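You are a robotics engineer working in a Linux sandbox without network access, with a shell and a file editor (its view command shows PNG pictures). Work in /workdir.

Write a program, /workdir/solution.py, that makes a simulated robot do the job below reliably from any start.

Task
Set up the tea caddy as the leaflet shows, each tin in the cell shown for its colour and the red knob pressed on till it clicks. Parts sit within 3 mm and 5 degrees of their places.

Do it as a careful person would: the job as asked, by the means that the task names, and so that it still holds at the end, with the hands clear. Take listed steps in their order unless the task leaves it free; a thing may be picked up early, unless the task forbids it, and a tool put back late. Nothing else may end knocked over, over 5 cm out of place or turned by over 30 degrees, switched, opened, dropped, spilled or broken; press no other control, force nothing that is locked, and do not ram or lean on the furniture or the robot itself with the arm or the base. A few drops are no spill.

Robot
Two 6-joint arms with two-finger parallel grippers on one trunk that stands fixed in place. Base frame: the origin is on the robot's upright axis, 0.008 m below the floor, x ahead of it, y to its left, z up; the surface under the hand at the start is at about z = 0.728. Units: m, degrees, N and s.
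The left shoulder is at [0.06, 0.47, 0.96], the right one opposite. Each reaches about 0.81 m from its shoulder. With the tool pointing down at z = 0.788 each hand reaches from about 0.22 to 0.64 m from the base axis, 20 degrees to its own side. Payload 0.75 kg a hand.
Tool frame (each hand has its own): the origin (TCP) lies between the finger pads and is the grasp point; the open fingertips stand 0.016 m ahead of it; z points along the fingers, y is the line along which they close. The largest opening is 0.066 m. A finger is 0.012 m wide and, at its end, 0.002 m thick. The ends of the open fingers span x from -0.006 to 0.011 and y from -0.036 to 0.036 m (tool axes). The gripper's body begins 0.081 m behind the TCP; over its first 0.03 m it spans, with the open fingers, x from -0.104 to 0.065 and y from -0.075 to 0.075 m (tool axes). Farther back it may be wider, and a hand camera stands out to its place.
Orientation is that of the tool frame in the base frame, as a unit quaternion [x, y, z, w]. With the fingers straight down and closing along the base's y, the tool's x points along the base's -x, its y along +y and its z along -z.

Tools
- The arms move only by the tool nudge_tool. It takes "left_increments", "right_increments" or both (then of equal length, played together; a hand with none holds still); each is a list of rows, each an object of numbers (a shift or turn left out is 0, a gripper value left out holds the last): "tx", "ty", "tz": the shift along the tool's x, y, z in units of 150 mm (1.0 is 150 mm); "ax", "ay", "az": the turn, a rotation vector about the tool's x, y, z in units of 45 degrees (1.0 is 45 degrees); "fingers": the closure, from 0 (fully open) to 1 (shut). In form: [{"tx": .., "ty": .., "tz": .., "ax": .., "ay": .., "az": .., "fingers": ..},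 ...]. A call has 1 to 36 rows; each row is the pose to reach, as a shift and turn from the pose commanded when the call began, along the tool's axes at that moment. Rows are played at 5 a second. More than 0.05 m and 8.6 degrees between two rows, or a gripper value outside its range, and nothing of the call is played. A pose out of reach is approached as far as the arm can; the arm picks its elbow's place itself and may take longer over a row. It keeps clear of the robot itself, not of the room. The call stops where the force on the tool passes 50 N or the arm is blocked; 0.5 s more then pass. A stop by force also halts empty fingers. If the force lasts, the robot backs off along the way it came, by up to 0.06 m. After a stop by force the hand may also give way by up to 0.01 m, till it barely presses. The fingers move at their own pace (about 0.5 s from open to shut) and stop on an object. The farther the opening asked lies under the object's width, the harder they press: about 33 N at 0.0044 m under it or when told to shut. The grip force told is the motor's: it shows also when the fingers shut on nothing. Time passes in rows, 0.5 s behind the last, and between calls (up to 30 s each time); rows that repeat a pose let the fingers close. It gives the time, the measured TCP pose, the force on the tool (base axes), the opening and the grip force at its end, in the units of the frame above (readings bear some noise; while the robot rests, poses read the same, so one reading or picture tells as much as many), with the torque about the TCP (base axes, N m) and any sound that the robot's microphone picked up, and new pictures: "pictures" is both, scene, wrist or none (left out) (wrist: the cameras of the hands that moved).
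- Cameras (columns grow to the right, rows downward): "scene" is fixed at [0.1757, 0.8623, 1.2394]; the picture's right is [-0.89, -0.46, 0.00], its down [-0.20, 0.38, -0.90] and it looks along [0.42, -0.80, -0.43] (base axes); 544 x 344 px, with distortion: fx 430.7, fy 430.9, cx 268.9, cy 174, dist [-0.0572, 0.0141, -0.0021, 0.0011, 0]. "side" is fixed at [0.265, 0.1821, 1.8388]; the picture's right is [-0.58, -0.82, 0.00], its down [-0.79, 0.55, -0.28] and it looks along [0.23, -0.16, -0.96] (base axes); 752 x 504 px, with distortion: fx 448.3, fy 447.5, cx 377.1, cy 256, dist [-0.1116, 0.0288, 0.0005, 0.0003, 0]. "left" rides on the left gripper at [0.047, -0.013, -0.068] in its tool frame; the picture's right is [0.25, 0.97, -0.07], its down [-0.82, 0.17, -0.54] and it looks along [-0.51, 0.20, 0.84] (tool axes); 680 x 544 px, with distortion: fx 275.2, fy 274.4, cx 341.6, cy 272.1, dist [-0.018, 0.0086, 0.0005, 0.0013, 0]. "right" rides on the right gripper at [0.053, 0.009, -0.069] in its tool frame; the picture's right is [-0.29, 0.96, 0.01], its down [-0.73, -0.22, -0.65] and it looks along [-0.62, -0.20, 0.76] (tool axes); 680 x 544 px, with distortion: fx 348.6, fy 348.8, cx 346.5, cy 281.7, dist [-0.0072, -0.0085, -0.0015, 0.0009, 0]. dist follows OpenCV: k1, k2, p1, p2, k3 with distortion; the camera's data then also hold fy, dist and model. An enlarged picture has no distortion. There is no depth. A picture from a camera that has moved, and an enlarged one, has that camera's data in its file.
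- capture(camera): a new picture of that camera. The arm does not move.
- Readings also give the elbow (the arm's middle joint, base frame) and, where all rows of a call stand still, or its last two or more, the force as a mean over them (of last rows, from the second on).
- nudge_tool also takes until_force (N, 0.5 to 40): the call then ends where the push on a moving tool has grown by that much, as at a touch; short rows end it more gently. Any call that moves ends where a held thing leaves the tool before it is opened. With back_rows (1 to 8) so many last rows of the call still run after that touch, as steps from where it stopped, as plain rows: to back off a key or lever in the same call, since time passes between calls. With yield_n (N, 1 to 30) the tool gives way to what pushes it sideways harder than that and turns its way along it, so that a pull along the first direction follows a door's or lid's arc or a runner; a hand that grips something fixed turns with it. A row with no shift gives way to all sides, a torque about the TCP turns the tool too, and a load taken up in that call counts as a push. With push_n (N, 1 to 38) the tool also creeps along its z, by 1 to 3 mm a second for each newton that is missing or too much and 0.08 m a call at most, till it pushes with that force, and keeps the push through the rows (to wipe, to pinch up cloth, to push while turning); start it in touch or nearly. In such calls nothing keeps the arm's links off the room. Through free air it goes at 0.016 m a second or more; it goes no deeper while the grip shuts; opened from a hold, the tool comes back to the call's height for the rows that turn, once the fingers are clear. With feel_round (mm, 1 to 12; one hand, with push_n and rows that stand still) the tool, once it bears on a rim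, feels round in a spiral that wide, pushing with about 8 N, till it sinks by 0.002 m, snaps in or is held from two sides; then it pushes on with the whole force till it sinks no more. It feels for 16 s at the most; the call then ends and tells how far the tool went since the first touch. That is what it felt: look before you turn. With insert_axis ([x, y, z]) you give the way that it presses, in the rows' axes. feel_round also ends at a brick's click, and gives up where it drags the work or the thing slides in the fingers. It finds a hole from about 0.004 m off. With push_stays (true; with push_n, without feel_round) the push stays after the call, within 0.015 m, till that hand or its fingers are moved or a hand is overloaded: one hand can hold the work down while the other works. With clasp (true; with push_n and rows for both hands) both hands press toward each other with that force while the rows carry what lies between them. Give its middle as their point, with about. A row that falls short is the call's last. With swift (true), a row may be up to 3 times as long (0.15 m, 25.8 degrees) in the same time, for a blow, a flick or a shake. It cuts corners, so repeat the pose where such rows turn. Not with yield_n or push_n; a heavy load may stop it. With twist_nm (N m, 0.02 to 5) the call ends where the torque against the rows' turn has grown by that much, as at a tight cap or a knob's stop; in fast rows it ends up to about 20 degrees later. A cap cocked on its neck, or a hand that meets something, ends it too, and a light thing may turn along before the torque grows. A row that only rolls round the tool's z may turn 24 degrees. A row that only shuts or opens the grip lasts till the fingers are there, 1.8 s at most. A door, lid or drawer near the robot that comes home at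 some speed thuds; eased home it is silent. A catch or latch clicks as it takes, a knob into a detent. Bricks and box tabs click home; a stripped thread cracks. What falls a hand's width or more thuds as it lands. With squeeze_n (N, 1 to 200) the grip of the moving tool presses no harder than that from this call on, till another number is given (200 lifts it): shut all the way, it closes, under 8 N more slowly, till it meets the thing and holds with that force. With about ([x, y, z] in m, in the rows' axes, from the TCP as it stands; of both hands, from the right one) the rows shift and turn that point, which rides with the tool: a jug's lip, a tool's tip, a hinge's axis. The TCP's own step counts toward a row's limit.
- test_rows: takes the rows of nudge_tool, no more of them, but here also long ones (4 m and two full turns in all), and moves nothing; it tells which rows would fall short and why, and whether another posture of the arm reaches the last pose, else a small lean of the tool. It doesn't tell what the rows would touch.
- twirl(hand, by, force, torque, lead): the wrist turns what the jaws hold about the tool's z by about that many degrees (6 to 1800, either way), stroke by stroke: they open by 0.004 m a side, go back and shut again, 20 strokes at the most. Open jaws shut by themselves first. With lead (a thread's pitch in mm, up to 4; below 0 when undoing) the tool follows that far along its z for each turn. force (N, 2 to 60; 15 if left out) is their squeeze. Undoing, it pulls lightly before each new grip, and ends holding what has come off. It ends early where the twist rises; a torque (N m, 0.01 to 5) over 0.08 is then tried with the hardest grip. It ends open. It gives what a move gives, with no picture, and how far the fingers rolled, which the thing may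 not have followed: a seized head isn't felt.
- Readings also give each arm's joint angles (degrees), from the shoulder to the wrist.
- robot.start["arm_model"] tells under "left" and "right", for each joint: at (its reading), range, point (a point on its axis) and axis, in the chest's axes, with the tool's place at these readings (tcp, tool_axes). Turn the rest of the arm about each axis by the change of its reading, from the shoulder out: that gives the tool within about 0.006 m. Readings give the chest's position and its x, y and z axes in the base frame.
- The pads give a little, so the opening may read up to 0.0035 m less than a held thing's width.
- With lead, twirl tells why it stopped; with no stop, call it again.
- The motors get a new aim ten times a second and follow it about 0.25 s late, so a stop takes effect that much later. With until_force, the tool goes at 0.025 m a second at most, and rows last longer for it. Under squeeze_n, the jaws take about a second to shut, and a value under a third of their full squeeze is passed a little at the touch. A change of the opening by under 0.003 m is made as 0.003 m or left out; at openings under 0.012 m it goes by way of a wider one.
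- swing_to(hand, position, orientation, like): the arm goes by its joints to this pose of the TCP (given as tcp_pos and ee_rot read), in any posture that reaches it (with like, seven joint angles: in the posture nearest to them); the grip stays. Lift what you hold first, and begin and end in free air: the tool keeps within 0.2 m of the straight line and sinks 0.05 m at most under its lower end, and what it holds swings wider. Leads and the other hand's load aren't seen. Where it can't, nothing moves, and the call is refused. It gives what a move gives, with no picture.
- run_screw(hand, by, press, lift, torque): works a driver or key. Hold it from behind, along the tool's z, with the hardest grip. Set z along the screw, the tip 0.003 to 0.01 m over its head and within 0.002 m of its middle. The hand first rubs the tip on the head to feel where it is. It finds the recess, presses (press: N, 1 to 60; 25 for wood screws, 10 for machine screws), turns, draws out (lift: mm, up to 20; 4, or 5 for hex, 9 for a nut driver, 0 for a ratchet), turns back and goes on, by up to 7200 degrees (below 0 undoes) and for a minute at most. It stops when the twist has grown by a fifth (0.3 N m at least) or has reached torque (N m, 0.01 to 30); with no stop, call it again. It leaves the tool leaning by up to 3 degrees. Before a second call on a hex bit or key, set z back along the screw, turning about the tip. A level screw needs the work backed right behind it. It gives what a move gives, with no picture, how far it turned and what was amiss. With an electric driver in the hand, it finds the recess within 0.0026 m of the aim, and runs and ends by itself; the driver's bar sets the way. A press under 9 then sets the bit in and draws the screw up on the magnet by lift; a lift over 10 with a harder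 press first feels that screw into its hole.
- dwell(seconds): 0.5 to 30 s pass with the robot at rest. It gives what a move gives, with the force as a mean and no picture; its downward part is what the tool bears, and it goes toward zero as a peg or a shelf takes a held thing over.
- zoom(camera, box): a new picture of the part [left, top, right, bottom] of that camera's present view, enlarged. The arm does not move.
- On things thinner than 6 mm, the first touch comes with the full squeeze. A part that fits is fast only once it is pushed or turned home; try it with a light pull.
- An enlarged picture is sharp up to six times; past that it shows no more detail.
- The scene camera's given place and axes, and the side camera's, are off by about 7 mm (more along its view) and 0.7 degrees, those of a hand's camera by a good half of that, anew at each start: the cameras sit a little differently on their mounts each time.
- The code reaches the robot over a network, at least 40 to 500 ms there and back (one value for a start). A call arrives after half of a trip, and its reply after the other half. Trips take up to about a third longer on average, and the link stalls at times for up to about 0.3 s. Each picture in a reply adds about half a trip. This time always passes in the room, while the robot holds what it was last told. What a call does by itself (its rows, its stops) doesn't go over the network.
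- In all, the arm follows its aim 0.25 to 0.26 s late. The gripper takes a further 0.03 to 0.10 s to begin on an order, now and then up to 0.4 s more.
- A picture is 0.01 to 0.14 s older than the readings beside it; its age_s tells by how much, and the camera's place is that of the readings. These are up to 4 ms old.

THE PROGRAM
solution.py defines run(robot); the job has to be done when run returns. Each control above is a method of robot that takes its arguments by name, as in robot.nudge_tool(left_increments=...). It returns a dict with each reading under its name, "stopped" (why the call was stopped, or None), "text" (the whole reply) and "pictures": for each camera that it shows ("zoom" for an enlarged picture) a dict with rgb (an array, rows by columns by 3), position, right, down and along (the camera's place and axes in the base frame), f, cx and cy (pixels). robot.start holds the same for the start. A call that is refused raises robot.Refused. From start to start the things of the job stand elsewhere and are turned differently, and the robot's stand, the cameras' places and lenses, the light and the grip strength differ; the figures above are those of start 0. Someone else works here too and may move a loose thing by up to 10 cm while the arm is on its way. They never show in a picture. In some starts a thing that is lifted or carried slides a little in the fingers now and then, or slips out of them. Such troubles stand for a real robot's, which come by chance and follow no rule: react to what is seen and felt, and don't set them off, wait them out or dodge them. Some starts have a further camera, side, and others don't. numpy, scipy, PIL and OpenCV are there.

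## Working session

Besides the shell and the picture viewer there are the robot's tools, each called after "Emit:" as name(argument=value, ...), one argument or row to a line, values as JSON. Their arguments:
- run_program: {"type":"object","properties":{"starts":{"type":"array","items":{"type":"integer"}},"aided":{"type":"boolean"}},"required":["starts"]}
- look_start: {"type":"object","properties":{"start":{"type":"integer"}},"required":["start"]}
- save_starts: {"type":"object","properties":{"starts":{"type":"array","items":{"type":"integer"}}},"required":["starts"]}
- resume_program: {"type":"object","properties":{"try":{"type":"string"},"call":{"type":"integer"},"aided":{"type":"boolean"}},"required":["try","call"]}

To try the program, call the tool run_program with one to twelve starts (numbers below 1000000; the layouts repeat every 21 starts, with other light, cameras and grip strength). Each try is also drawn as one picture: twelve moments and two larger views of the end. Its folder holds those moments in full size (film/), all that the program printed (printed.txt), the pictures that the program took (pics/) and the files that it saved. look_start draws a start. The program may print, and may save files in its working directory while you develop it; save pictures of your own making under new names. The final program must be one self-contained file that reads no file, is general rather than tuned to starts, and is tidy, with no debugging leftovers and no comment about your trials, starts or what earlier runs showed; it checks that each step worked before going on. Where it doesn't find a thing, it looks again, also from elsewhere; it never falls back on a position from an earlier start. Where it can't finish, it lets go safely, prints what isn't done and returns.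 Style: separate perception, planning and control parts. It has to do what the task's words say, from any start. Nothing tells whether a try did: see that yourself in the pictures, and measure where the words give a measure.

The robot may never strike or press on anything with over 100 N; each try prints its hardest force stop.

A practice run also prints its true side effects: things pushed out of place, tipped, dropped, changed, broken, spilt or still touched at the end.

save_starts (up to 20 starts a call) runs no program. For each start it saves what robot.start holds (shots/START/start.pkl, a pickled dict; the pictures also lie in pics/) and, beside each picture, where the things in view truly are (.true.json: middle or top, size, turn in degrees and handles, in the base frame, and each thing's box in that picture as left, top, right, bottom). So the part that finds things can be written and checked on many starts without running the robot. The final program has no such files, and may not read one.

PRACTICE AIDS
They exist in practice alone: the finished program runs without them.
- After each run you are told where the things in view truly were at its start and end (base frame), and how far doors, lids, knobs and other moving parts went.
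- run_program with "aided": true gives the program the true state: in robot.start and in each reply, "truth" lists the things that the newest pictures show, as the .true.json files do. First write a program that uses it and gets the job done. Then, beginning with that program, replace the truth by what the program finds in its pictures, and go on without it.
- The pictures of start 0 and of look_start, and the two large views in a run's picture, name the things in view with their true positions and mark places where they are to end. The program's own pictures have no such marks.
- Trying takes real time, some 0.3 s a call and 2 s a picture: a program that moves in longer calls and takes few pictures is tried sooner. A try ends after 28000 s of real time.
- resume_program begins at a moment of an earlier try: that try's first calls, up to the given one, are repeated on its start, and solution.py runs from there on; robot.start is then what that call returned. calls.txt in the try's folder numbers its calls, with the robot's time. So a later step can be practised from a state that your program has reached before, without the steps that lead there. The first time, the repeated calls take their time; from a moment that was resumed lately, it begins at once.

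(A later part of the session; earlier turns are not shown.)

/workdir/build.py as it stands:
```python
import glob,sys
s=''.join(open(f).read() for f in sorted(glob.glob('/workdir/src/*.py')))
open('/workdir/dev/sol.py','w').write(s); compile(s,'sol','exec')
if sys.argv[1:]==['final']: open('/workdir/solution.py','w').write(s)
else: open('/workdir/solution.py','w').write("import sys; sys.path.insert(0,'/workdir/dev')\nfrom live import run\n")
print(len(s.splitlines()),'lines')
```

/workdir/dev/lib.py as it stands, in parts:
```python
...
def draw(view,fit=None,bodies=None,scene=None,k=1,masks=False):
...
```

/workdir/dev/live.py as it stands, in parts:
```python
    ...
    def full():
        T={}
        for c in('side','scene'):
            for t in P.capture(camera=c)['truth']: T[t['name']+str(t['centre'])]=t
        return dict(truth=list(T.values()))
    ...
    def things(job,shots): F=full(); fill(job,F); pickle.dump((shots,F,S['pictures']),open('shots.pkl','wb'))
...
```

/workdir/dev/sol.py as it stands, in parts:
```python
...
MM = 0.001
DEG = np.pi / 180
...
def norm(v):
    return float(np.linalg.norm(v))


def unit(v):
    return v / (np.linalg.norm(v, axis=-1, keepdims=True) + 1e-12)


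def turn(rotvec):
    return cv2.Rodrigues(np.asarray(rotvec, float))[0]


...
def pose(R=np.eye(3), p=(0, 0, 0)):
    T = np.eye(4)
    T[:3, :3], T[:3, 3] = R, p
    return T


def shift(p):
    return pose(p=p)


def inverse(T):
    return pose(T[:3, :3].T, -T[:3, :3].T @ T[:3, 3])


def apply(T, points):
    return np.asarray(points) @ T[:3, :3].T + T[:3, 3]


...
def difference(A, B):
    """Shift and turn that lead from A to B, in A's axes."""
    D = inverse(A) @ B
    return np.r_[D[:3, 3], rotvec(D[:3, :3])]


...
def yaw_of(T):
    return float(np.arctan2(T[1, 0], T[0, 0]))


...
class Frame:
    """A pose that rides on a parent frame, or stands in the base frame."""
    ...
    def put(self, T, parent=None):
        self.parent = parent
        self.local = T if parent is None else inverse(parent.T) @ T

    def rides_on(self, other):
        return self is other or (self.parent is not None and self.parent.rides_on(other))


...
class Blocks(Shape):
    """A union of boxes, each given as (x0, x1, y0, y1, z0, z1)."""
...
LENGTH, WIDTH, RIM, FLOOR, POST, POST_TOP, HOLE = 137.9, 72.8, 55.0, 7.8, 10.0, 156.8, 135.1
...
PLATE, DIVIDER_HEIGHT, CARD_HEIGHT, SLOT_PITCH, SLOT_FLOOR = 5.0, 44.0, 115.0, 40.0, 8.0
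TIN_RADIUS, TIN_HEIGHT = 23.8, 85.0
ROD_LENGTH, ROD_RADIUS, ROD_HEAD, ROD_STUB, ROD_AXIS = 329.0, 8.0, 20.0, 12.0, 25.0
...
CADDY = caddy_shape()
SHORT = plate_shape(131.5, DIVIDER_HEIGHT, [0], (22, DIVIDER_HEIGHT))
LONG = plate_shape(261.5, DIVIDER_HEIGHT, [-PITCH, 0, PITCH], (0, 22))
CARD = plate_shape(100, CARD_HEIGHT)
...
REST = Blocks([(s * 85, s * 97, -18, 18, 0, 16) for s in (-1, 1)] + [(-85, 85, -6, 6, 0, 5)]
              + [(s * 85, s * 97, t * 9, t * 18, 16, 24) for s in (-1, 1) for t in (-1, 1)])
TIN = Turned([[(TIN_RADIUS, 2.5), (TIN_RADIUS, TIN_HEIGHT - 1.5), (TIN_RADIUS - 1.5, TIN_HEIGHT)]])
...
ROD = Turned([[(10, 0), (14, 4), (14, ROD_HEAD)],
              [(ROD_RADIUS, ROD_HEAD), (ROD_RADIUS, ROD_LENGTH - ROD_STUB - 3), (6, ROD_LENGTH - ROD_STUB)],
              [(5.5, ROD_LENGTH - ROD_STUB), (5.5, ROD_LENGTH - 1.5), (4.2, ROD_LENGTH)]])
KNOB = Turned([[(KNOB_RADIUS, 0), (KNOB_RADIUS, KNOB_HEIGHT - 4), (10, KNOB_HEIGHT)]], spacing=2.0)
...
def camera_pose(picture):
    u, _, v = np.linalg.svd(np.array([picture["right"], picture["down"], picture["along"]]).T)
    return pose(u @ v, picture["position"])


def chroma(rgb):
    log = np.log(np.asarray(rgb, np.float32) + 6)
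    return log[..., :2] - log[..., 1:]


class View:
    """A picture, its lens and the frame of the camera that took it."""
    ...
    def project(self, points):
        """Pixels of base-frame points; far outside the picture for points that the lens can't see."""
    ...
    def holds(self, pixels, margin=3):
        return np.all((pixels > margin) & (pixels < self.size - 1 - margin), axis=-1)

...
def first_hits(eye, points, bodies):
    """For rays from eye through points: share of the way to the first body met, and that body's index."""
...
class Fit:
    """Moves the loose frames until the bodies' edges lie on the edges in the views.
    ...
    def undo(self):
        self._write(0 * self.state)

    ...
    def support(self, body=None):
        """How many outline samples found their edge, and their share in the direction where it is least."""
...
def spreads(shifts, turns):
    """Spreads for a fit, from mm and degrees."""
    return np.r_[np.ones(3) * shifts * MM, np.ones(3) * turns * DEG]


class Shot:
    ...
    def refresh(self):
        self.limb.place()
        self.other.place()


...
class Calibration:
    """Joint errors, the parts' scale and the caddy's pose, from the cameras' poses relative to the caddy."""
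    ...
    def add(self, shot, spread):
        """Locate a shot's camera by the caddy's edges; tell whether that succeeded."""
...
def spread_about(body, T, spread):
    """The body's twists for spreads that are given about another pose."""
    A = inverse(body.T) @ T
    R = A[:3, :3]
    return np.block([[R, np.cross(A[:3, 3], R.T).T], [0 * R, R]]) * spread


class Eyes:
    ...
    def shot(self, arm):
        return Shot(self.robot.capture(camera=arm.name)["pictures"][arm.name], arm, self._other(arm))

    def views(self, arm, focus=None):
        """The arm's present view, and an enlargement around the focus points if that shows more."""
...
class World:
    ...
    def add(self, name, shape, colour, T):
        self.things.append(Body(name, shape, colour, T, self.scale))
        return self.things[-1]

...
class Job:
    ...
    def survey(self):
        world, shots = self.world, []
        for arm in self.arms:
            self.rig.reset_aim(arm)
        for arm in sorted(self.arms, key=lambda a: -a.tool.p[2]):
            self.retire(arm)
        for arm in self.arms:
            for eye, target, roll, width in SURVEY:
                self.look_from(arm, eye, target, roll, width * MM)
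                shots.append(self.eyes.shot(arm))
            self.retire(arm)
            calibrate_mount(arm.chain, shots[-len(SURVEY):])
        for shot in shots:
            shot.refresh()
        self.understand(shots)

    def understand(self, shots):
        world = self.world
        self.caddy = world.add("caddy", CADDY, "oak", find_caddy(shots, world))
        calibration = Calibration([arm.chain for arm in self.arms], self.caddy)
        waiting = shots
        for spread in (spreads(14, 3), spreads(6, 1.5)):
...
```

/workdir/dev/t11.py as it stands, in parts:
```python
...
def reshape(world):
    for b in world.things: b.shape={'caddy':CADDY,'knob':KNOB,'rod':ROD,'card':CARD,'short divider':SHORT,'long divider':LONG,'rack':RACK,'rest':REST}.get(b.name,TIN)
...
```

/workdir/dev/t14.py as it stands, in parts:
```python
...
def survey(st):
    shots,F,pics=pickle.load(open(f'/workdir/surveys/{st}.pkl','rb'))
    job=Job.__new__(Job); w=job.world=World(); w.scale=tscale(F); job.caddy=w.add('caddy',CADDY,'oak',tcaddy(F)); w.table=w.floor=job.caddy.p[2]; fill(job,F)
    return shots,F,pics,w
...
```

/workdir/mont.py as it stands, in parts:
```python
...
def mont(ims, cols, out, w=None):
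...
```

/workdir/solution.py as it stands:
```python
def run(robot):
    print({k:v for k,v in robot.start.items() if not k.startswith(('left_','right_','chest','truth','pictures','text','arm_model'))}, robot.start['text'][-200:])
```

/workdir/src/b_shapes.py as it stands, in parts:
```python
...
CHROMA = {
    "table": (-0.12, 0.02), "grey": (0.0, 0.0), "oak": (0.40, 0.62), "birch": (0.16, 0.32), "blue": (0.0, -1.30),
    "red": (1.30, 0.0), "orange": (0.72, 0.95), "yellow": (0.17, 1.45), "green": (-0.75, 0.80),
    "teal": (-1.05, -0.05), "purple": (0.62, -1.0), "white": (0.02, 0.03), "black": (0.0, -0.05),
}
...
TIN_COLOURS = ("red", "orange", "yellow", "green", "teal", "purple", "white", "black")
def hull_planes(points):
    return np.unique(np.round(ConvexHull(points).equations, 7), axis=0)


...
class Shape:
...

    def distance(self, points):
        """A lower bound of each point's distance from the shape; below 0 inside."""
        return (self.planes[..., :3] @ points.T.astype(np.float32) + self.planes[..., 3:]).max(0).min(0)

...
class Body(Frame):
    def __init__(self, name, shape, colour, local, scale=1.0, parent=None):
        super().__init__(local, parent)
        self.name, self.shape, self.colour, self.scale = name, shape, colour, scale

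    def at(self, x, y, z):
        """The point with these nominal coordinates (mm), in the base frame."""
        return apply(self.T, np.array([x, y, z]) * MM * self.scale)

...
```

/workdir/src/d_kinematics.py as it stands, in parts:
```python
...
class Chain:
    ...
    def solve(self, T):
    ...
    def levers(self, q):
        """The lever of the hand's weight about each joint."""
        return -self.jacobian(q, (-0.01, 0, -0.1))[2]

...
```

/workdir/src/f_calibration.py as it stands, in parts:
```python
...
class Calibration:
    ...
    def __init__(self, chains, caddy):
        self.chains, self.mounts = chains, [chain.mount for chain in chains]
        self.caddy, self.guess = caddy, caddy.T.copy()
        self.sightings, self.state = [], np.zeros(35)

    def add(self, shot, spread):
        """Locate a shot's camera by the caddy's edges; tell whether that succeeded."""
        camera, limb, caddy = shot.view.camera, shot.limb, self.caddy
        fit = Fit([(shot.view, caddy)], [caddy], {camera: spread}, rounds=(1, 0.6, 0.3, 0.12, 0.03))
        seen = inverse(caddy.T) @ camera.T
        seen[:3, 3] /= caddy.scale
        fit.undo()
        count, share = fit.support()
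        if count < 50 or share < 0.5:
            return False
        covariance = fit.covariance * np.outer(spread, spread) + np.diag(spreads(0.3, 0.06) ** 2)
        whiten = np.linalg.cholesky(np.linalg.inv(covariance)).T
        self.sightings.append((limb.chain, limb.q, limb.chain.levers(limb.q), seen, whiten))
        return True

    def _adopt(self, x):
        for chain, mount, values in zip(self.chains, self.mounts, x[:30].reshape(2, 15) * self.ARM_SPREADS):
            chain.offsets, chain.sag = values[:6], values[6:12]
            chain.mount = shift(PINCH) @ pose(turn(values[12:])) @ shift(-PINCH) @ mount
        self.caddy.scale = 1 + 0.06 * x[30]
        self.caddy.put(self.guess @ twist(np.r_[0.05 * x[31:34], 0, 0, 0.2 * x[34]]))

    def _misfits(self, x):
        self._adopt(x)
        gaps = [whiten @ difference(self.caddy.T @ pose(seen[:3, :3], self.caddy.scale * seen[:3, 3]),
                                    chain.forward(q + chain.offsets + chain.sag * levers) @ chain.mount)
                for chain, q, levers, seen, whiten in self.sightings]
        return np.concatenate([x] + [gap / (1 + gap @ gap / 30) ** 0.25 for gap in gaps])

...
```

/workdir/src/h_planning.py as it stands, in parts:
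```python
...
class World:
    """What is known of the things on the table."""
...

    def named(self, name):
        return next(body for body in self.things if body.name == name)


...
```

View /workdir/v/a.jpg

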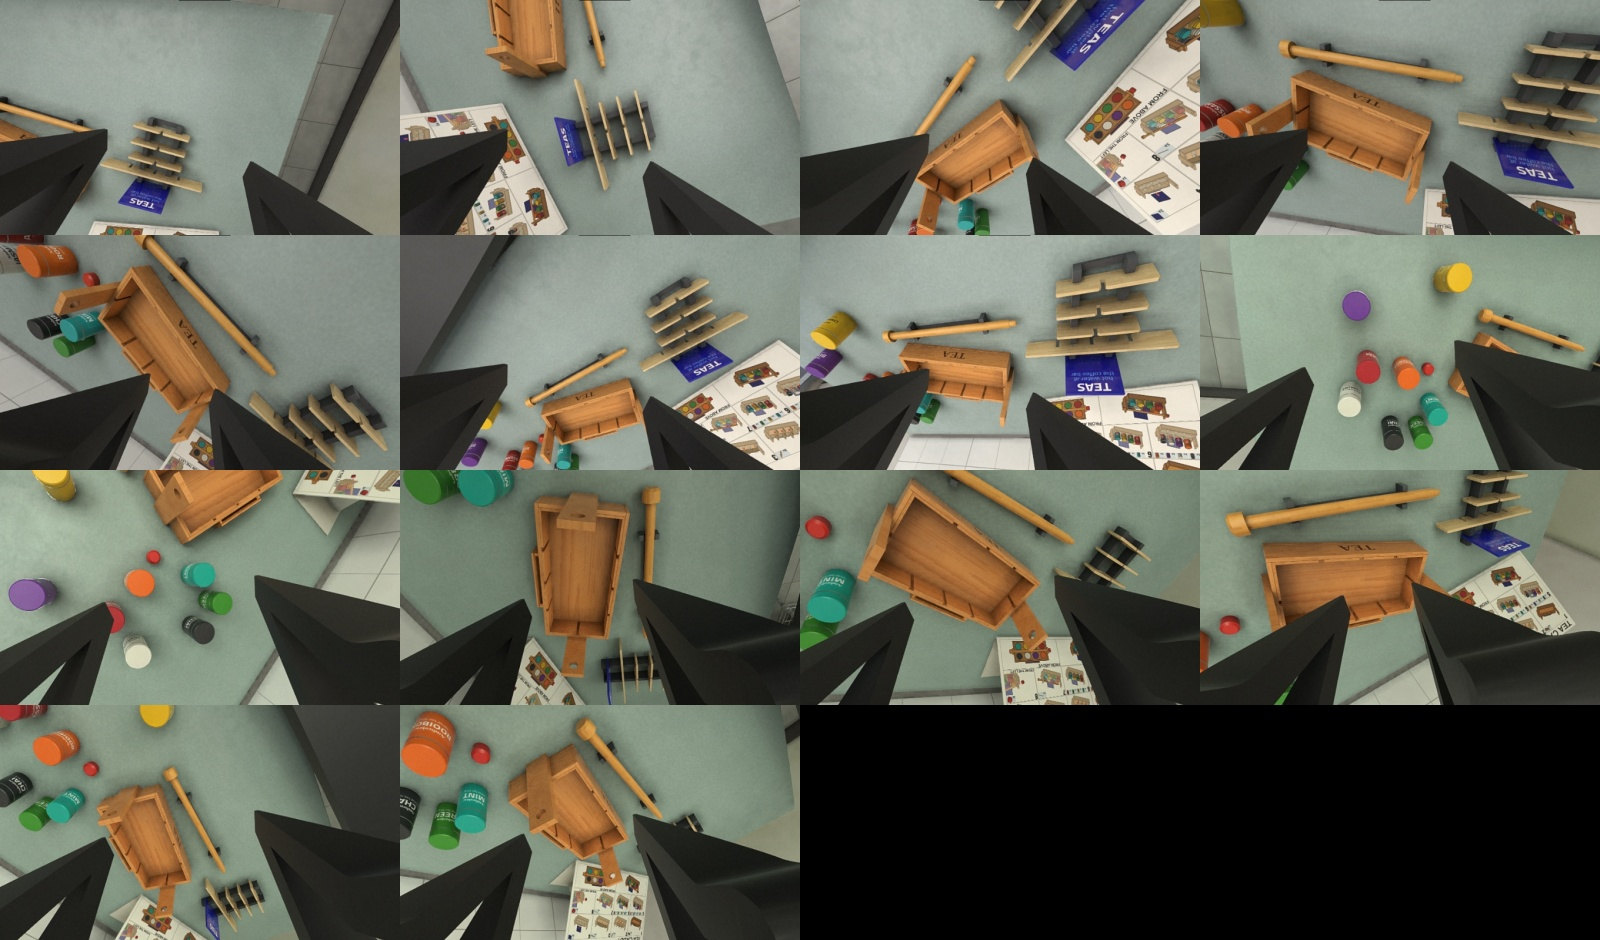

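```bash
cd /workdir && cat > src/f_finding.py <<'E'


# Brightness against the table's, as a logarithm, for the colours that have no hue.
BRIGHTNESS = {"white": (0.2, 9), "black": (-9, -0.5), "grey": (-9, -0.45)}
LYING = pose(turn(Y * np.pi / 2))


def resemblance(tones, colour):
    """How much each tone (two chroma values and the brightness) looks like the colour, from 0 to 1."""
    hue = np.array(CHROMA[colour], np.float32)
    share = np.clip(tones[..., :2] @ hue / (hue @ hue + 1e-6), 0.6, 1.2)
    misfit = ((tones[..., :2] - share[..., None] * hue) ** 2).sum(-1) / (0.07 + 0.13 * norm(hue)) ** 2
    misfit += ((tones[..., 2] - np.clip(tones[..., 2], *BRIGHTNESS.get(colour, (-1.2, 9)))) / 0.1) ** 2
    return np.exp(-misfit / 2)


def pixel_grid(view, step):
    return np.stack(np.meshgrid(*(np.arange(0, n, step) + (step - 1) / 2 for n in view.size)), -1)


def tones_of(view, world):
    """The picture's chroma and brightness, balanced on the table top."""
    rgb = cv2.GaussianBlur(view.rgb, (3, 3), 0)
    tones = np.dstack([chroma(rgb), np.log(rgb.max(2) + np.float32(6))])
    pixels, eye = pixel_grid(view, 12).reshape(-1, 2), view.camera.p
    rays = view.rays(pixels)
    spots = eye + rays * (eye[2] - world.table) / np.maximum(-rays[:, 2:], 1e-3)
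    bare = (np.abs(spots[:, :2] - (0.48, 0)) < (0.25, 0.55)).all(1) & (first_hits(eye, spots, world.things + view.masks)[1] < 0)
    columns, rows = pixels[bare if bare.sum() > 30 else ...].astype(int).T
    return tones - np.median(tones[rows, columns], axis=0) + np.float32([*CHROMA["table"], 0])


class Search:
    """Finds things on the table: the views vote by colour for poses, and the edges decide among the best."""

    STEP = 6 * MM

    def __init__(self, views, world, middle=(0.52, 0), reach=(0.34, 0.66)):
        self.views, self.world = views, world
        self.tones = [cv2.resize(tones_of(view, world), None, fx=1 / 4, fy=1 / 4, interpolation=cv2.INTER_AREA) for view in views]
        self.rays = [view.rays(pixel_grid(view, 4).reshape(-1, 2)) for view in views]
        self.covered = [np.zeros(len(rays), bool) for rays in self.rays]
        spans = [np.arange(m - r - 0.12, m + r + 0.12, self.STEP) for m, r in zip(middle, reach)]
        self.grid = np.stack(np.meshgrid(*spans, indexing="ij"), -1)
        self.allowed = (np.abs(self.grid - middle[:2]) < reach).all(-1)
        self.levels = {}
        self.cover([world.trunk], masks=True)

    def cover(self, bodies, masks=False):
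        """Leave out the pixels that these bodies explain."""
        for view, rays, covered in zip(self.views, self.rays, self.covered):
            covered |= first_hits(view.camera.p, view.camera.p + rays, [*bodies, *view.masks * masks])[1] >= 0

    def _cells(self, level):
        """For each view, the pixel that shows each grid point at this level (-1 for none)."""
        if level not in self.levels:
            points = np.dstack([self.grid, np.full(self.allowed.shape, self.world.table + (level + 0.5) * self.STEP)])
            pixels = [view.project(points) for view in self.views]
            self.levels[level] = [np.where(view.holds(p), (p + 0.5) // 4 @ (1, view.size[0] // 4), -1).astype(np.int16)
                                  for view, p in zip(self.views, pixels)]
        return self.levels[level]

    def votes(self, body, stances, count):
        """The best poses of the body; a stance is its pose over the table's origin."""
        likeness = [np.r_[resemblance(t, body.colour).ravel() * ~c, 0] for t, c in zip(self.tones, self.covered)]
        free = [np.r_[~covered, 0] for covered in self.covered]
        probes, weights = body.shape.probes()
        shares, scores = {}, np.zeros((len(stances), *self.allowed.shape), np.float32)
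        for stance, score in zip(stances, scores):
            for (x, y, z), weight in zip(apply(stance, probes * body.scale) / self.STEP, weights):
                level = max(int(z), 0)
                if level not in shares:
                    cells = self._cells(level)
                    shares[level] = sum(a[c] for a, c in zip(likeness, cells)) / (1 + sum(a[c] for a, c in zip(free, cells)))
                score += weight * np.roll(shares[level], (-round(x), -round(y)), (0, 1))
        scores *= self.allowed
        for _ in range(count):
            k, *cell = np.unravel_index(np.argmax(scores), scores.shape)
            spot = self.grid[tuple(cell)]
            yield shift((*spot, self.world.table)) @ stances[k]
            alike = [norm(difference(stances[k], stance)[3:]) < 50 * DEG for stance in stances]
            scores[alike] *= np.linalg.norm(self.grid - spot, axis=-1) > 25 * MM

    def settle_on(self, body, poses, spread):
        """Put the body at that pose whose edges fit best, and tell whether they fit well."""
        group = [b for b in self.world.things if b.rides_on(body)]
        sights, parent = list(itertools.product(self.views, group)), body.parent
        best, most = body.T, 0
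        for T in poses:
            body.put(T, parent)
            scene = [b for b in self.world.things if not b.lost or b in group]
            fit = Fit(sights, scene, {body: spread_about(body, shift(body.outside(body.shape.centre)), spread)}, (1, 0.6, 0.3, 0.1))
            count, share = fit.support()
            if count > 15 and share > 0.4 and count * share > most:
                best, most = body.T, count * share
        body.put(best, parent)
        for b in group:
            b.lost = most == 0
        self.cover([b for b in group if not b.lost])
        return most > 0

    def locate(self, body, count=2):
        """Look for the body standing as it should and, failing that, in the other ways in which it can lie."""
        return any(self.settle_on(body, self.votes(body, stances, count), spread) for stances, spread in stances_of(body))


def stances_of(body):
    """Groups of poses in which the body can rest over the table's origin, each with the spreads of such a pose."""
    def turned(T, rise=0.0, step=5, middle=0.0, span=180):
        T = shift((rise * MM * Z - apply(T, body.shape.centre) * (1, 1, 0)) * body.scale) @ T
        return [pose(turn(Z * (middle + yaw * DEG))) @ T for yaw in range(-span, span, step)]

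    level, round_, askew = spreads((5, 5, 1), (0.1, 0.1, 3)), spreads((5, 5, 1), (0.1, 0.1, 0)), spreads(6, 4)
    if body.shape is TIN:
        return [([pose()], round_), (turned(LYING, TIN_RADIUS, 15), spreads((5, 5, 1), (0.5, 0.5, 8)))]
    if body.shape is KNOB:
        return [([pose()], round_)]
    if body.shape is ROD:
        return [(turned(LYING, rise, 4), askew) for rise in (ROD_AXIS - 3, 11)]
    rise = SLOT_FLOOR if body.shape in (SHORT, LONG, CARD) else 0
    return [(turned(pose(), rise, middle=yaw_of(body.T), span=90), level)]


def find_caddy(shots, world):
    """A first guess of the caddy's pose, good enough to calibrate the arms on."""
    caddy = Body("caddy", CADDY, "oak", pose(turn(-Z * np.pi / 2)))
    return list(Search([shot.view for shot in shots], world).votes(caddy, stances_of(caddy)[0][0], 3))


def find_plates(search, rack, plates):
    """The long divider and the card are easy to tell; the rack's other slots hold the short dividers."""
    *shorts, long, card = plates
    for plate in plates:
        plate.put(plate.T)
    if not (search.locate(card) and search.locate(long)):
        return False
    slots = [shift(np.array([0, k * SLOT_PITCH, SLOT_FLOOR]) * MM * rack.scale) for k in range(-2, 3)]
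    apart = round(long.inside(card.p)[1] / MM / SLOT_PITCH)
    if not search.settle_on(rack, [long.T @ inverse(slots[k]) for k in range(5) if 0 <= k + apart < 5], spreads((2, 2, 0.5), 0.2)):
        return False
    for plate in (long, card, *shorts):
        slots.sort(key=lambda slot: norm(apply(rack.T, slot[:3, 3]) - plate.p))
        plate.put(rack.T @ slots.pop(0), rack)
    return search.settle_on(rack, [rack.T], spreads((2, 2, 0.5), (0.1, 0.1, 1)))


def colour_spots(tones, colour):
    """The middle of each round spot of this colour, and the matrix that maps the unit circle to its outline."""
    mask = (resemblance(tones, colour) > 0.25).astype(np.uint8)
    count, labels, stats, _ = cv2.connectedComponentsWithStats(mask, connectivity=4)
    for k in range(1, count):
        left, top, width, height, area = stats[k]
        if 30 < area < 8000:
            pixels = np.argwhere(labels[top:top + height, left:left + width] == k)[:, ::-1] + (left, top)
            outline = 2 * np.linalg.cholesky(np.cov(pixels.T) + np.eye(2) / 12)
            if area > 0.9 * np.pi * np.linalg.det(outline):
                yield pixels.mean(0), outline


def read_leaflet(view, world):
    """The colours in the leaflet's view from above, back row first and from left to right; None if not seen."""
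    tones = tones_of(view, world)
    spots = [spot for colour in ("red", "yellow", "green", "teal", "purple") for spot in colour_spots(tones, colour)]
    middles = np.array([middle for middle, _ in spots])
    cells = np.array([(column, row, 1) for row in range(2) for column in range(4)])
    patch = np.array([(a, b, 0) for a in (-0.15, 0, 0.15) for b in (-0.15, 0, 0.15)])
    best, most = None, 0.3
    for (first, outline), second in itertools.product(spots, middles):
        across, ray = np.linalg.solve(outline, second - first), view.rays([first])[0]
        right = unit(view.project(view.camera.p + ray + 0.01 * np.cross(ray, Z)) - first)
        if not (2.1 < norm(across) < 3.6 and unit(second - first) @ right > 0.3):
            continue
        axes = np.array([second - first, outline @ (-across[1], across[0])])
        for cell in cells:
            lattice = np.vstack([axes, first - cell[:2] @ axes])
            gaps = np.linalg.norm(((cells @ lattice)[:, None] - middles) @ np.linalg.inv(axes), axis=2)
            near = gaps.min(1) < 0.35
            if near.sum() < 5:
                continue
            lattice = np.linalg.lstsq(cells[near], middles[gaps.argmin(1)[near]], rcond=None)[0]
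            lids = np.median(cv2.remap(tones, np.float32((cells[:, None] + patch) @ lattice), None, cv2.INTER_LINEAR), axis=1)
            lids[:, 2] -= np.median(lids[:, 2]) - 0.1
            likeness = np.array([resemblance(lids, colour) for colour in TIN_COLOURS]).T
            rows, columns = linear_sum_assignment(-likeness)
            if likeness[rows, columns].min() > most:
                best, most = tuple(TIN_COLOURS[k] for k in columns), likeness[rows, columns].min()
    return best
E
python3 - <<'E'
from dev.ed import *
sub('src/b_shapes.py','"table": (-0.12, 0.02)','"table": (-0.10, 0.02)')
sub('src/b_shapes.py','''        self.name, self.shape, self.colour, self.scale = name, shape, colour, scale
''','''        self.name, self.shape, self.colour, self.scale = name, shape, colour, scale
        self.lost = False
''')
sub('src/b_shapes.py','''    def distance(self, points):
        """A lower''','''    def probes(self, count=48):
        """Points inside the shape and just outside it, weighted for and against its colour being there."""
        box = self.vertices.min(0) - 16 * MM, self.vertices.max(0) + 16 * MM
        points = np.random.default_rng(0).uniform(*box, (4000, 3))
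        distance = self.distance(points)
        inside, outside = points[distance < 0][:count], points[(distance > 8 * MM) & (distance < 16 * MM)][:count]
        return np.vstack([inside, outside]), np.repeat([1 / count, -0.6 / count], [len(inside), len(outside)])

    def distance(self, points):
        """A lower''')
E
python3 build.py; cd dev; cat > t15.py <<'E'
from t14 import *
import copy
def test(st):
    shots,F,pics,tw=survey(st); t0=time.time(); chains=list({s.limb.chain.name:s.limb.chain for s in shots}.values()); was=[c.offsets.copy() for c in chains]
    for c in chains: c.offsets=c.sag=np.zeros(6)
    for s in shots: s.refresh()
    w=World(); guess=find_caddy(shots,w); tc=tw.named('caddy')
    print('##',st,'guess',v(difference(tc.T,guess[0])/U),'%.1fs'%(time.time()-t0),end=' ')
    caddy=w.add('caddy',CADDY,'oak',guess[0]); cal=Calibration(chains,caddy); waiting=shots
    for spread in (spreads(14, 3), spreads(6, 1.5)):
        waiting=[s for s in waiting if not cal.add(s,spread)]; cal.solve(); print(len(cal.sightings),end=' ')
        for s in shots: s.refresh()
    w.table=w.floor=caddy.p[2]; w.scale=caddy.scale
    print(v(difference(tc.T,caddy.T)/U),'%.3f %.3f'%(w.scale,tw.scale),'%.1fs'%(time.time()-t0))
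    T=pose(turn(-Z*np.pi/2),(2,0,0))
    for b in tw.things[1:]: w.add(b.name,b.shape,b.colour,T).lost=True
    S=Search([s.view for s in shots],w); S.cover([caddy])
    plates=[b for s in(SHORT,LONG,CARD) for b in w.things if b.shape is s]
    find_plates(S,w.named('rack'),plates)
    for s in(ROD,TIN,KNOB,REST):
        for b in w.things:
            if b.shape is s: S.locate(b)
    for b in w.things[1:]:
        e=min(norm(b.p-t.p) for t in tw.things if t.name==b.name)/MM
        if b.lost or e>6: print(b.name,'LOST' if b.lost else '%.0f'%e,end='; ')
    print('%.1fs'%(time.time()-t0),end=' ')
    R=[read_leaflet(s.view,w) for s in shots]; print({''.join(c[0] for c in r):R.count(r) for r in R if r},'%.1fs'%(time.time()-t0))
    return shots,w
if __name__=='__main__':
  for st in sys.argv[1:]: test(st)
E
python3 t15.py 0 5 7 > /tmp/a.txt & python3 t15.py 8 11 13; wait; cat /tmp/a.txt
```

```text
1873 lines
## 8 guess [-4.2 -6.0 13.0 0.0 0.0 -2.0] 1.6s 11 12 [0.8 -1.8 -2.7 0.0 0.0 -0.3] 1.024 1.021 2.6s
short divider LOST; short divider LOST; short divider LOST; long divider LOST; rack LOST; white tin 733; rest LOST; 8.9s {'opwbrgyt': 4} 10.2s
## 11 guess [-0.9 30.5 6.0 0.0 0.0 -21.0] 1.4s 1 10 [-8.4 -2.1 3.1 0.0 0.0 0.2] 1.051 1.055 2.6s
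short divider LOST; short divider LOST; short divider LOST; long divider 10; rack LOST; card 9; red tin LOST; green tin 11; yellow tin 11; teal tin LOST; orange tin 10; purple tin 10; white tin 460; black tin 9; rod 7; rest 10; knob LOST; 10.9s {'opwbrgyt': 4} 12.3s
## 13 guess [-8.4 -1.8 14.0 0.0 0.0 1.0] 1.4s 12 12 [0.9 -5.5 0.1 0.0 0.0 0.0] 1.002 1.003 2.4s
short divider LOST; short divider LOST; short divider LOST; long divider 7; rack LOST; card 6; white tin 799; rest LOST; 9.9s {'opwbrgyt': 1} 11.3s
## 0 guess [-17.9 13.3 -3.0 0.0 0.0 1.0] 1.5s 11 12 [-0.6 0.7 -0.5 0.0 0.0 0.2] 1.061 1.061 2.6s
short divider LOST; short divider LOST; short divider LOST; rack LOST; white tin 803; rest LOST; 10.2s {'opwbrgyt': 3} 11.6s
## 5 guess [-16.5 5.5 -1.0 0.0 0.0 0.0] 1.4s 10 12 [2.1 3.5 -0.5 0.0 0.0 0.6] 1.003 1.000 2.4s
short divider LOST; short divider LOST; short divider LOST; long divider LOST; rack LOST; card LOST; red tin 6; purple tin 6; white tin 677; black tin 6; rod 6; rest LOST; 8.8s {'opwbrgyt': 4} 10.2s
## 7 guess [-18.9 22.2 12.0 0.0 0.0 -19.0] 1.4s 2 4 [-8.1 2.7 6.5 0.0 0.0 -3.5] 0.914 0.927 2.5s
short divider LOST; short divider LOST; short divider LOST; long divider LOST; rack LOST; card LOST; red tin LOST; green tin LOST; yellow tin LOST; teal tin LOST; orange tin LOST; purple tin LOST; white tin 381; black tin 607; rod LOST; rest LOST; knob LOST; 11.7s {'opwbrgyt': 9} 13.1s
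```

```bash
cd /workdir && python3 - <<'E'
from dev.ed import *
f='src/f_finding.py'
sub('src/b_shapes.py','return np.vstack([inside, outside]), np.repeat([1 / count, -0.6 / count], [len(inside), len(outside)])','return inside, outside')
sub('src/b_shapes.py','Points inside the shape and just outside it, weighted for and against its colour being there.','Points inside the shape, and points just outside it.')
cut(f,'    def votes(','        scores *= self.allowed','''    def votes(self, body, stances, count=1):
        """The best poses of the body; a stance is its pose over the table's origin."""
        likeness = [np.r_[resemblance(t, body.colour).ravel() * ~c, 0] for t, c in zip(self.tones, self.covered)]
        free = [np.r_[~covered, 0] for covered in self.covered]
        shares, scores = {}, np.zeros((len(stances), *self.allowed.shape), np.float32)
        for probes, sign in zip(body.shape.probes(), (1, -0.9)):
            for stance, score in zip(stances, scores):
                points = apply(stance, probes * body.scale) / self.STEP
                weights = np.clip(points[:, 2], 0.1, None) ** (3 if body.shape is TIN else 0)
                for (x, y, z), weight in zip(points, sign * weights / weights.sum()):
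                    level = max(int(z), 0)
                    if level not in shares:
                        cells = self._cells(level)
                        shares[level] = sum(a[c] for a, c in zip(likeness, cells)) / (1 + sum(a[c] for a, c in zip(free, cells)))
                    score += weight * np.roll(shares[level], (-round(x), -round(y)), (0, 1))
''')
cut(f,'    def settle_on(','def stances_of','''    def overlaps(self, body, reach=12):
        """For each view, how well the body's silhouette covers its colour when shifted, and the best shift (px)."""
        for view, tones, covered in zip(self.views, self.tones, self.covered):
            merit = (resemblance(tones, body.colour) - 0.4) * ~covered.reshape(tones.shape[:2])
            silhouette = np.zeros(np.add(merit.shape, 2 * reach), np.float32)
            for solid in body.shape.solids:
                pixels = np.clip(view.project(body.outside(solid)) / 4 + reach, -999, 999)
                cv2.fillConvexPoly(silhouette, cv2.convexHull(pixels.astype(np.int32)), 1)
            _, score, _, corner = cv2.minMaxLoc(cv2.matchTemplate(silhouette, merit.astype(np.float32), cv2.TM_CCORR))
            yield score, 4.0 * (reach - np.array(corner))

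    def merit(self, body, T, spread):
        """Fit the body, with what it carries, from this pose on; 0 unless its edges are there."""
        group = self.world.group(body)
        body.put(T)
        fit = Fit(list(itertools.product(self.views, group)), [b for b in self.world.things if not b.lost or b in group],
                  {body: spread_about(body, shift(body.outside(body.shape.centre)), spread)}, (1, 0.6, 0.3, 0.1))
        count, share = fit.support()
        return count * share * (count > 15 and share > 0.35)

    def accept(self, body):
        for b in self.world.group(body):
            b.lost = False
        self.cover(self.world.group(body))

    def locate(self, body):
        """Look for the body standing as it should and, failing that, in the other ways in which it can lie."""
        before = body.T, body.parent
        for stances, spread in stances_of(body):
            merit, T = max([(self.merit(body, T, spread), body.T) for T in self.votes(body, stances, 1 + (body.shape is ROD))],
                           key=lambda option: option[0])
            if merit:
                body.put(T)
                self.accept(body)
                return True
        body.put(*before)
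        return False


''')
cut(f,'def find_caddy','def colour_spots','''def find_caddy(search, caddy):
    """A rough pose of the caddy, and how far each picture shows it from there, since the arms aren't calibrated yet."""
    def overlaps(T):
        caddy.put(T)
        return list(zip(*search.overlaps(caddy)))

    voted = next(search.votes(caddy, stances_of(caddy)[0][0]))
    best = max([voted @ pose(turn(Z * yaw * DEG)) for yaw in range(-40, 41, 4)], key=lambda T: sum(overlaps(T)[0]))
    return overlaps(best)[1]


def find_plates(search, rack, plates):
    """The long divider and the card are easy to tell; the rack's other slots hold the short dividers."""
    *shorts, long, card = plates
    voted = [next(search.votes(plate, stances_of(plate)[0][0])) for plate in (long, card)]
    apart = round(difference(*voted)[1] / (SLOT_PITCH * MM * rack.scale))

    def merit(slot):
        slots = [k for k in range(5) if k not in (slot, slot + apart)] + [slot, slot + apart]
        for plate, k in zip(plates, slots):
            plate.parent, plate.local = rack, shift(np.array([0, (k - 2) * SLOT_PITCH, SLOT_FLOOR]) * MM * rack.scale)
        return search.merit(rack, voted[0] @ inverse(long.local), spreads((5, 5, 1), (0.1, 0.1, 3)))

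    options = [slot for slot in range(5) if apart and 0 <= slot + apart < 5]
    if options and merit(max(options, key=merit)):
        search.accept(rack)


''')
sub('src/h_planning.py','''    def named(''','''    def group(self, body):
        return [b for b in self.things if b.rides_on(body)]

    def named(''')
g='src/f_calibration.py'
cut(g,'    def add(self, shot','        seen = inverse','''    def add(self, shot, aside=None):
        """Locate a shot's camera by the caddy's edges. aside: how far (px) the caddy appears from a rough guess."""
        camera, limb, caddy = shot.view.camera, shot.limb, self.caddy
        spread = np.diag(spreads(6, 1.5))
        if aside is not None:
            middle = caddy.at(0, 0, RIM / 2)
            pixel = np.clip(shot.view.project(middle), 0, shot.view.size)
            camera.put(pose(turn(np.cross(*shot.view.rays([pixel + aside, pixel]))) @ camera.T[:3, :3], camera.p), limb.tool)
            spread = spread_about(camera, pose(camera.T[:3, :3], middle), spreads((7, 7, 20), 3))
        fit = Fit([(shot.view, caddy)], [caddy], {camera: spread}, rounds=(1, 0.8, 0.6, 0.3, 0.12, 0.03))
''')
cut(g,'        fit.undo()\n        count','    def _adopt','''        shot.refresh()
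        count, share = fit.support()
        if count > 50 and share > 0.5:
            covariance = spread @ fit.covariance @ spread.T + np.diag(spreads(0.3, 0.06) ** 2)
            whiten = np.linalg.cholesky(np.linalg.inv(covariance)).T
            self.sightings[shot] = (limb.chain, limb.q, limb.chain.levers(limb.q), seen, whiten)

''')
sub(g,'self.sightings, self.state = [], ','self.sightings, self.state = {}, ')
sub(g,'in self.sightings]','in self.sightings.values()]')
t='dev/t15.py'
cut(t,'    w=World(); guess','    w.table=w.floor','''    w=World(); tc=tw.named('caddy'); caddy=w.add('caddy',CADDY,'oak',pose(turn(-Z*np.pi/2))); asides=find_caddy(Search([s.view for s in shots],w),caddy)
    print('##',st,'guess',v(difference(tc.T,caddy.T)/U),'%.1fs'%(time.time()-t0),end=' ')
    cal=Calibration(chains,caddy)
    for A in (asides,[None]*14,[None]*14):
        for s,a in zip(shots,A): cal.add(s,a)
        cal.solve(); print(len(cal.sightings),end=' ')
        for s in shots: s.refresh()
''')
sub(t,"            if b.shape is s: S.locate(b)","            if b.shape is s:\n                if s is REST: b.put(next(S.votes(b,stances_of(b)[0][0]))); S.accept(b)\n                else: S.locate(b)")
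sub(t,"(2,0,0)","(0,0,0)")
E
python3 build.py; cd dev; python3 t15.py 0 5 7 > /tmp/a.txt & python3 t15.py 8 11 13; wait; cat /tmp/a.txt
```

```text
1903 lines
## 8 guess [45.7 78.6 13.0 0.0 0.0 -32.0] 2.4s 0 0 0 [45.7 78.6 13.0 0.0 0.0 -32.0] 1.000 1.021 3.8s
short divider LOST; short divider LOST; short divider LOST; long divider LOST; rack LOST; card LOST; red tin 16; green tin LOST; yellow tin 15; teal tin LOST; orange tin 16; purple tin LOST; white tin 499; black tin LOST; rod LOST; rest 458; knob LOST; 13.2s {'opwbrgyt': 4} 14.4s
## 11 guess [-11.7 56.3 6.0 0.0 0.0 0.0] 2.2s 4 11 12 [-11.2 -0.6 0.3 0.0 0.0 1.0] 1.054 1.055 4.0s
short divider 10; short divider 11; short divider 12; long divider 14; rack 13; card 14; red tin 12; green tin 14; yellow tin 15; teal tin 9; orange tin 12; purple tin 13; white tin 461; black tin 10; rod 8; rest 331; knob 9; 11.5s {'opwbrgyt': 4} 12.9s
## 13 guess [-8.4 -1.8 14.0 0.0 0.0 1.0] 2.2s 12 12 12 [0.9 -5.8 -0.1 0.0 0.0 0.0] 1.002 1.003 4.3s
short divider LOST; short divider LOST; short divider LOST; long divider LOST; rack LOST; card LOST; white tin 938; rest 346; 12.6s {'opwbrgyt': 1} 13.9s
## 0 guess [-110.9 -16.8 -3.0 0.0 0.0 41.0] 2.4s 0 0 0 [-110.9 -16.8 -3.0 0.0 0.0 41.0] 1.000 1.061 3.9s
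short divider LOST; short divider LOST; short divider LOST; long divider LOST; rack LOST; card LOST; red tin LOST; yellow tin LOST; teal tin LOST; orange tin LOST; purple tin LOST; white tin 823; black tin LOST; rod LOST; rest 306; knob LOST; 14.0s {'opwbrgyt': 3} 15.3s
## 5 guess [42.6 65.5 -1.0 0.0 0.0 -45.0] 2.3s 0 0 0 [42.6 65.5 -1.0 0.0 0.0 -45.0] 1.000 1.000 3.6s
short divider LOST; short divider LOST; short divider LOST; long divider LOST; rack LOST; card LOST; red tin LOST; green tin 11; yellow tin LOST; teal tin LOST; orange tin LOST; purple tin LOST; white tin 832; black tin LOST; rod LOST; rest 705; knob LOST; 13.5s {'opwbrgyt': 4} 14.8s
## 7 guess [8.4 40.6 12.0 0.0 0.0 1.0] 2.2s 8 11 11 [-1.7 2.1 1.0 0.0 0.0 -0.4] 0.927 0.927 4.2s
rest 332; 12.2s {'opwbrgyt': 9} 13.5s
```

```bash
cd /workdir && python3 - <<'E'
from dev.ed import *
cut('src/b_shapes.py','        distance = self.distance(points)\n        inside','\n    def distance','''        beyond = (hull_planes(self.vertices) @ np.c_[points, np.ones(len(points))].T).max(0)
        return points[self.distance(points) < 0][:count], points[np.abs(beyond - 12 * MM) < 4 * MM][:count]
''')
E
python3 build.py; cd dev; python3 t15.py 0 5 7 > /tmp/a.txt & python3 t15.py 8 11; wait; cat /tmp/a.txt; python3 - <<'E'
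from t15 import *
shots,w=test(13)
S=Search([s.view for s in shots],w); S.cover([w.named('caddy'),w.named('rod')]); ims=[]
for c,l in(('white',13),('grey',2),('birch',7),('blue',12),('black',13),('oak',8)):
    cells=S._cells(l); like=[np.r_[resemblance(t,c).ravel()*~k,0] for t,k in zip(S.tones,S.covered)]; free=[np.r_[~k,0] for k in S.covered]
    sh=sum(a[k] for a,k in zip(like,cells))/(1+sum(a[k] for a,k in zip(free,cells)))
    ims.append(np.uint8(np.dstack([sh*255,sh*255,np.maximum(sh*255,~S.allowed*70)]))[::-1,::-1].copy())
mont(ims,3,'/workdir/v/a.jpg',500); print(w.named('white tin').p/MM,w.named('rest').p/MM)
E
```

```text
1902 lines
## 8 guess [1.7 -4.6 13.0 0.0 0.0 2.0] 2.8s 10 11 11 [0.8 -1.9 -2.8 0.0 0.0 -0.2] 1.024 1.021 4.8s
white tin 876; rest 12; 12.6s {'opwbrgyt': 4} 13.9s
## 11 guess [11.5 29.1 6.0 0.0 0.0 0.0] 2.7s 7 12 12 [-11.2 -0.6 0.4 0.0 0.0 1.0] 1.054 1.055 4.7s
short divider 10; short divider 11; short divider 12; long divider 14; rack 13; card 14; red tin 12; green tin 14; yellow tin 15; teal tin 9; orange tin 12; purple tin 13; white tin 460; black tin 10; rod 8; rest 331; knob 9; 12.5s {'opwbrgyt': 4} 13.9s
## 0 guess [-23.5 19.7 -3.0 0.0 0.0 1.0] 2.8s 11 11 11 [-0.8 0.4 -0.8 0.0 0.0 0.2] 1.062 1.061 4.9s
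white tin 922; rest 348; 13.3s {'opwbrgyt': 3} 14.7s
## 5 guess [-10.5 11.0 -1.0 0.0 0.0 -5.0] 2.7s 8 11 12 [2.1 3.6 -0.4 0.0 0.0 0.7] 1.003 1.000 4.7s
short divider LOST; short divider LOST; short divider LOST; long divider LOST; rack LOST; card LOST; red tin 6; yellow tin 6; purple tin 6; white tin 627; black tin 6; rod 6; rest 329; 13.1s {'opwbrgyt': 4} 14.4s
## 7 guess [-9.6 1.5 12.0 0.0 0.0 1.0] 2.7s 11 11 11 [-1.7 2.0 1.0 0.0 0.0 -0.4] 0.926 0.927 4.8s
rest 351; 12.8s {'opwbrgyt': 9} 14.2s
## 13 guess [-8.4 -1.8 14.0 0.0 0.0 1.0] 2.8s 12 12 12 [0.9 -5.8 -0.1 0.0 0.0 0.0] 1.002 1.003 5.0s
short divider LOST; short divider LOST; short divider LOST; long divider LOST; rack LOST; card LOST; white tin 938; rod 327; rest 352; 13.3s {'opwbrgyt': 1} 14.6s
[835.9 455.3 711.1] [552.  342.  710.9]
```

View /workdir/v/a.jpg

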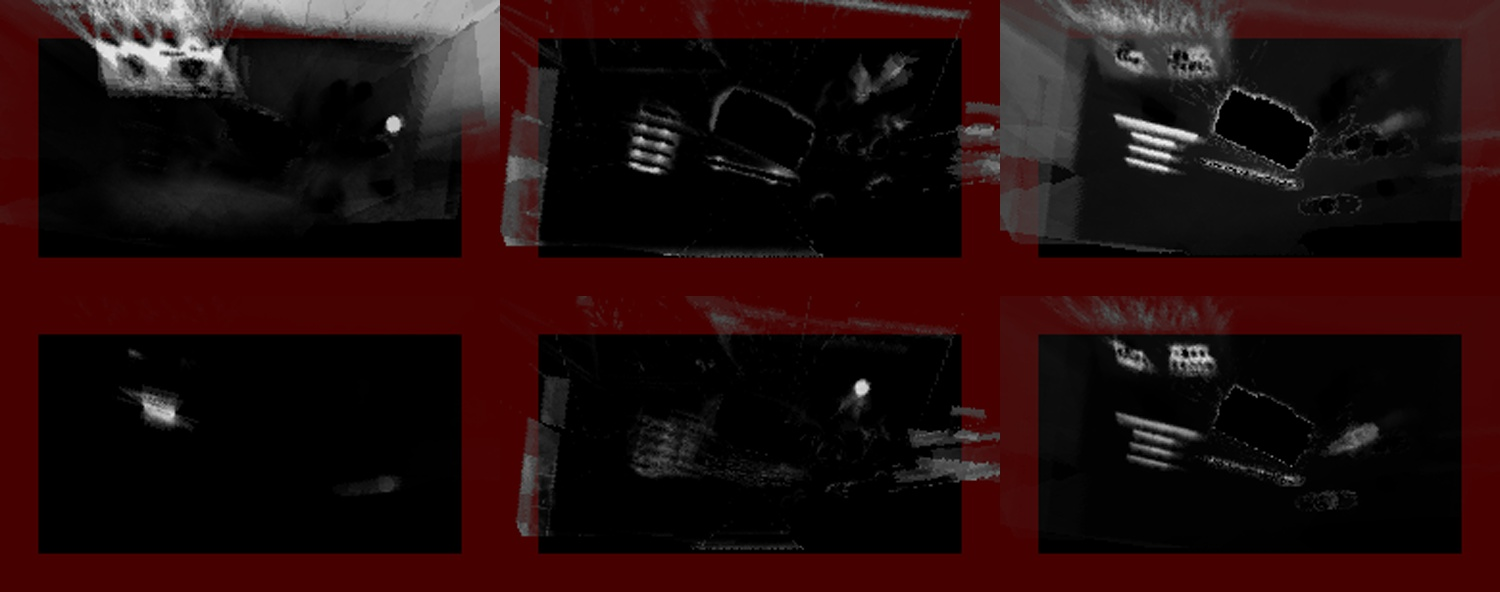

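```bash
cd /workdir/dev; cat > t16.py <<'E'
from t14 import *
ims=[]
for st in(0,7,13,5):
    shots,F,pics,w=survey(st); views=[s.view for s in shots]; S=Search(views,w); S.cover(w.things)
    b=Body('leaflet',Blocks([(-210,210,0,3,0,297)],6),'white',pose(),1.)
    st_=[pose(turn(Z*y*DEG))@pose(turn(-X*t*DEG),(0,-.07,0)) for y in range(-130,-49,4) for t in(25,35,45)]
    b.put(next(S.votes(b,st_)))
    views+=[View(pics[c],Frame(camera_pose(pics[c]))) for c in('scene',)]
    best=[]
    T0=b.T
    for W in(390,405,420,435,450,465):
        b.shape=Blocks([(-W/2,W/2,0,2,0,W*.707)],6); b.put(T0); f=Fit([(x,b) for x in views[:-1]],w.things+[b],{b:spreads((10,10,5),(5,.1,3))},(1,.7,.5,.3,.1)); best.append((f.support(),W,b.T))
    s,W,T=max(best,key=lambda x:x[0]); b.put(T); b.shape=Blocks([(-W/2,W/2,0,2,0,W*.707)],6)
    print(st,'%.3f'%w.scale,s,W,v((b.p-w.table*Z)/MM),yaw_of(T)/DEG,np.arccos(T[2,2])/DEG)
    ims+=[draw(views[k],bodies=[b]) for k in(1,5,14)]
mont(ims,6,'/workdir/v/a.jpg',280)
E
python3 t16.py
```

```text
0 1.061 (444, 0.3392274999016955) 450 [817.2 228.9 -12.6] -53.50431675421929 10.364689423953354
7 0.927 (650, 0.6294447777794844) 420 [697.2 326.9 -1.4] -82.12242788515795 33.90623461240367
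13 1.003 (411, 0.15650241217005179) 390 [740.6 262.3 -12.8] -87.66572188918799 38.23015733287797
5 1.000 (72, 0.0792927709178352) 390 [786.7 -616.4 -1.7] -96.95133085648357 41.93500538571186
```

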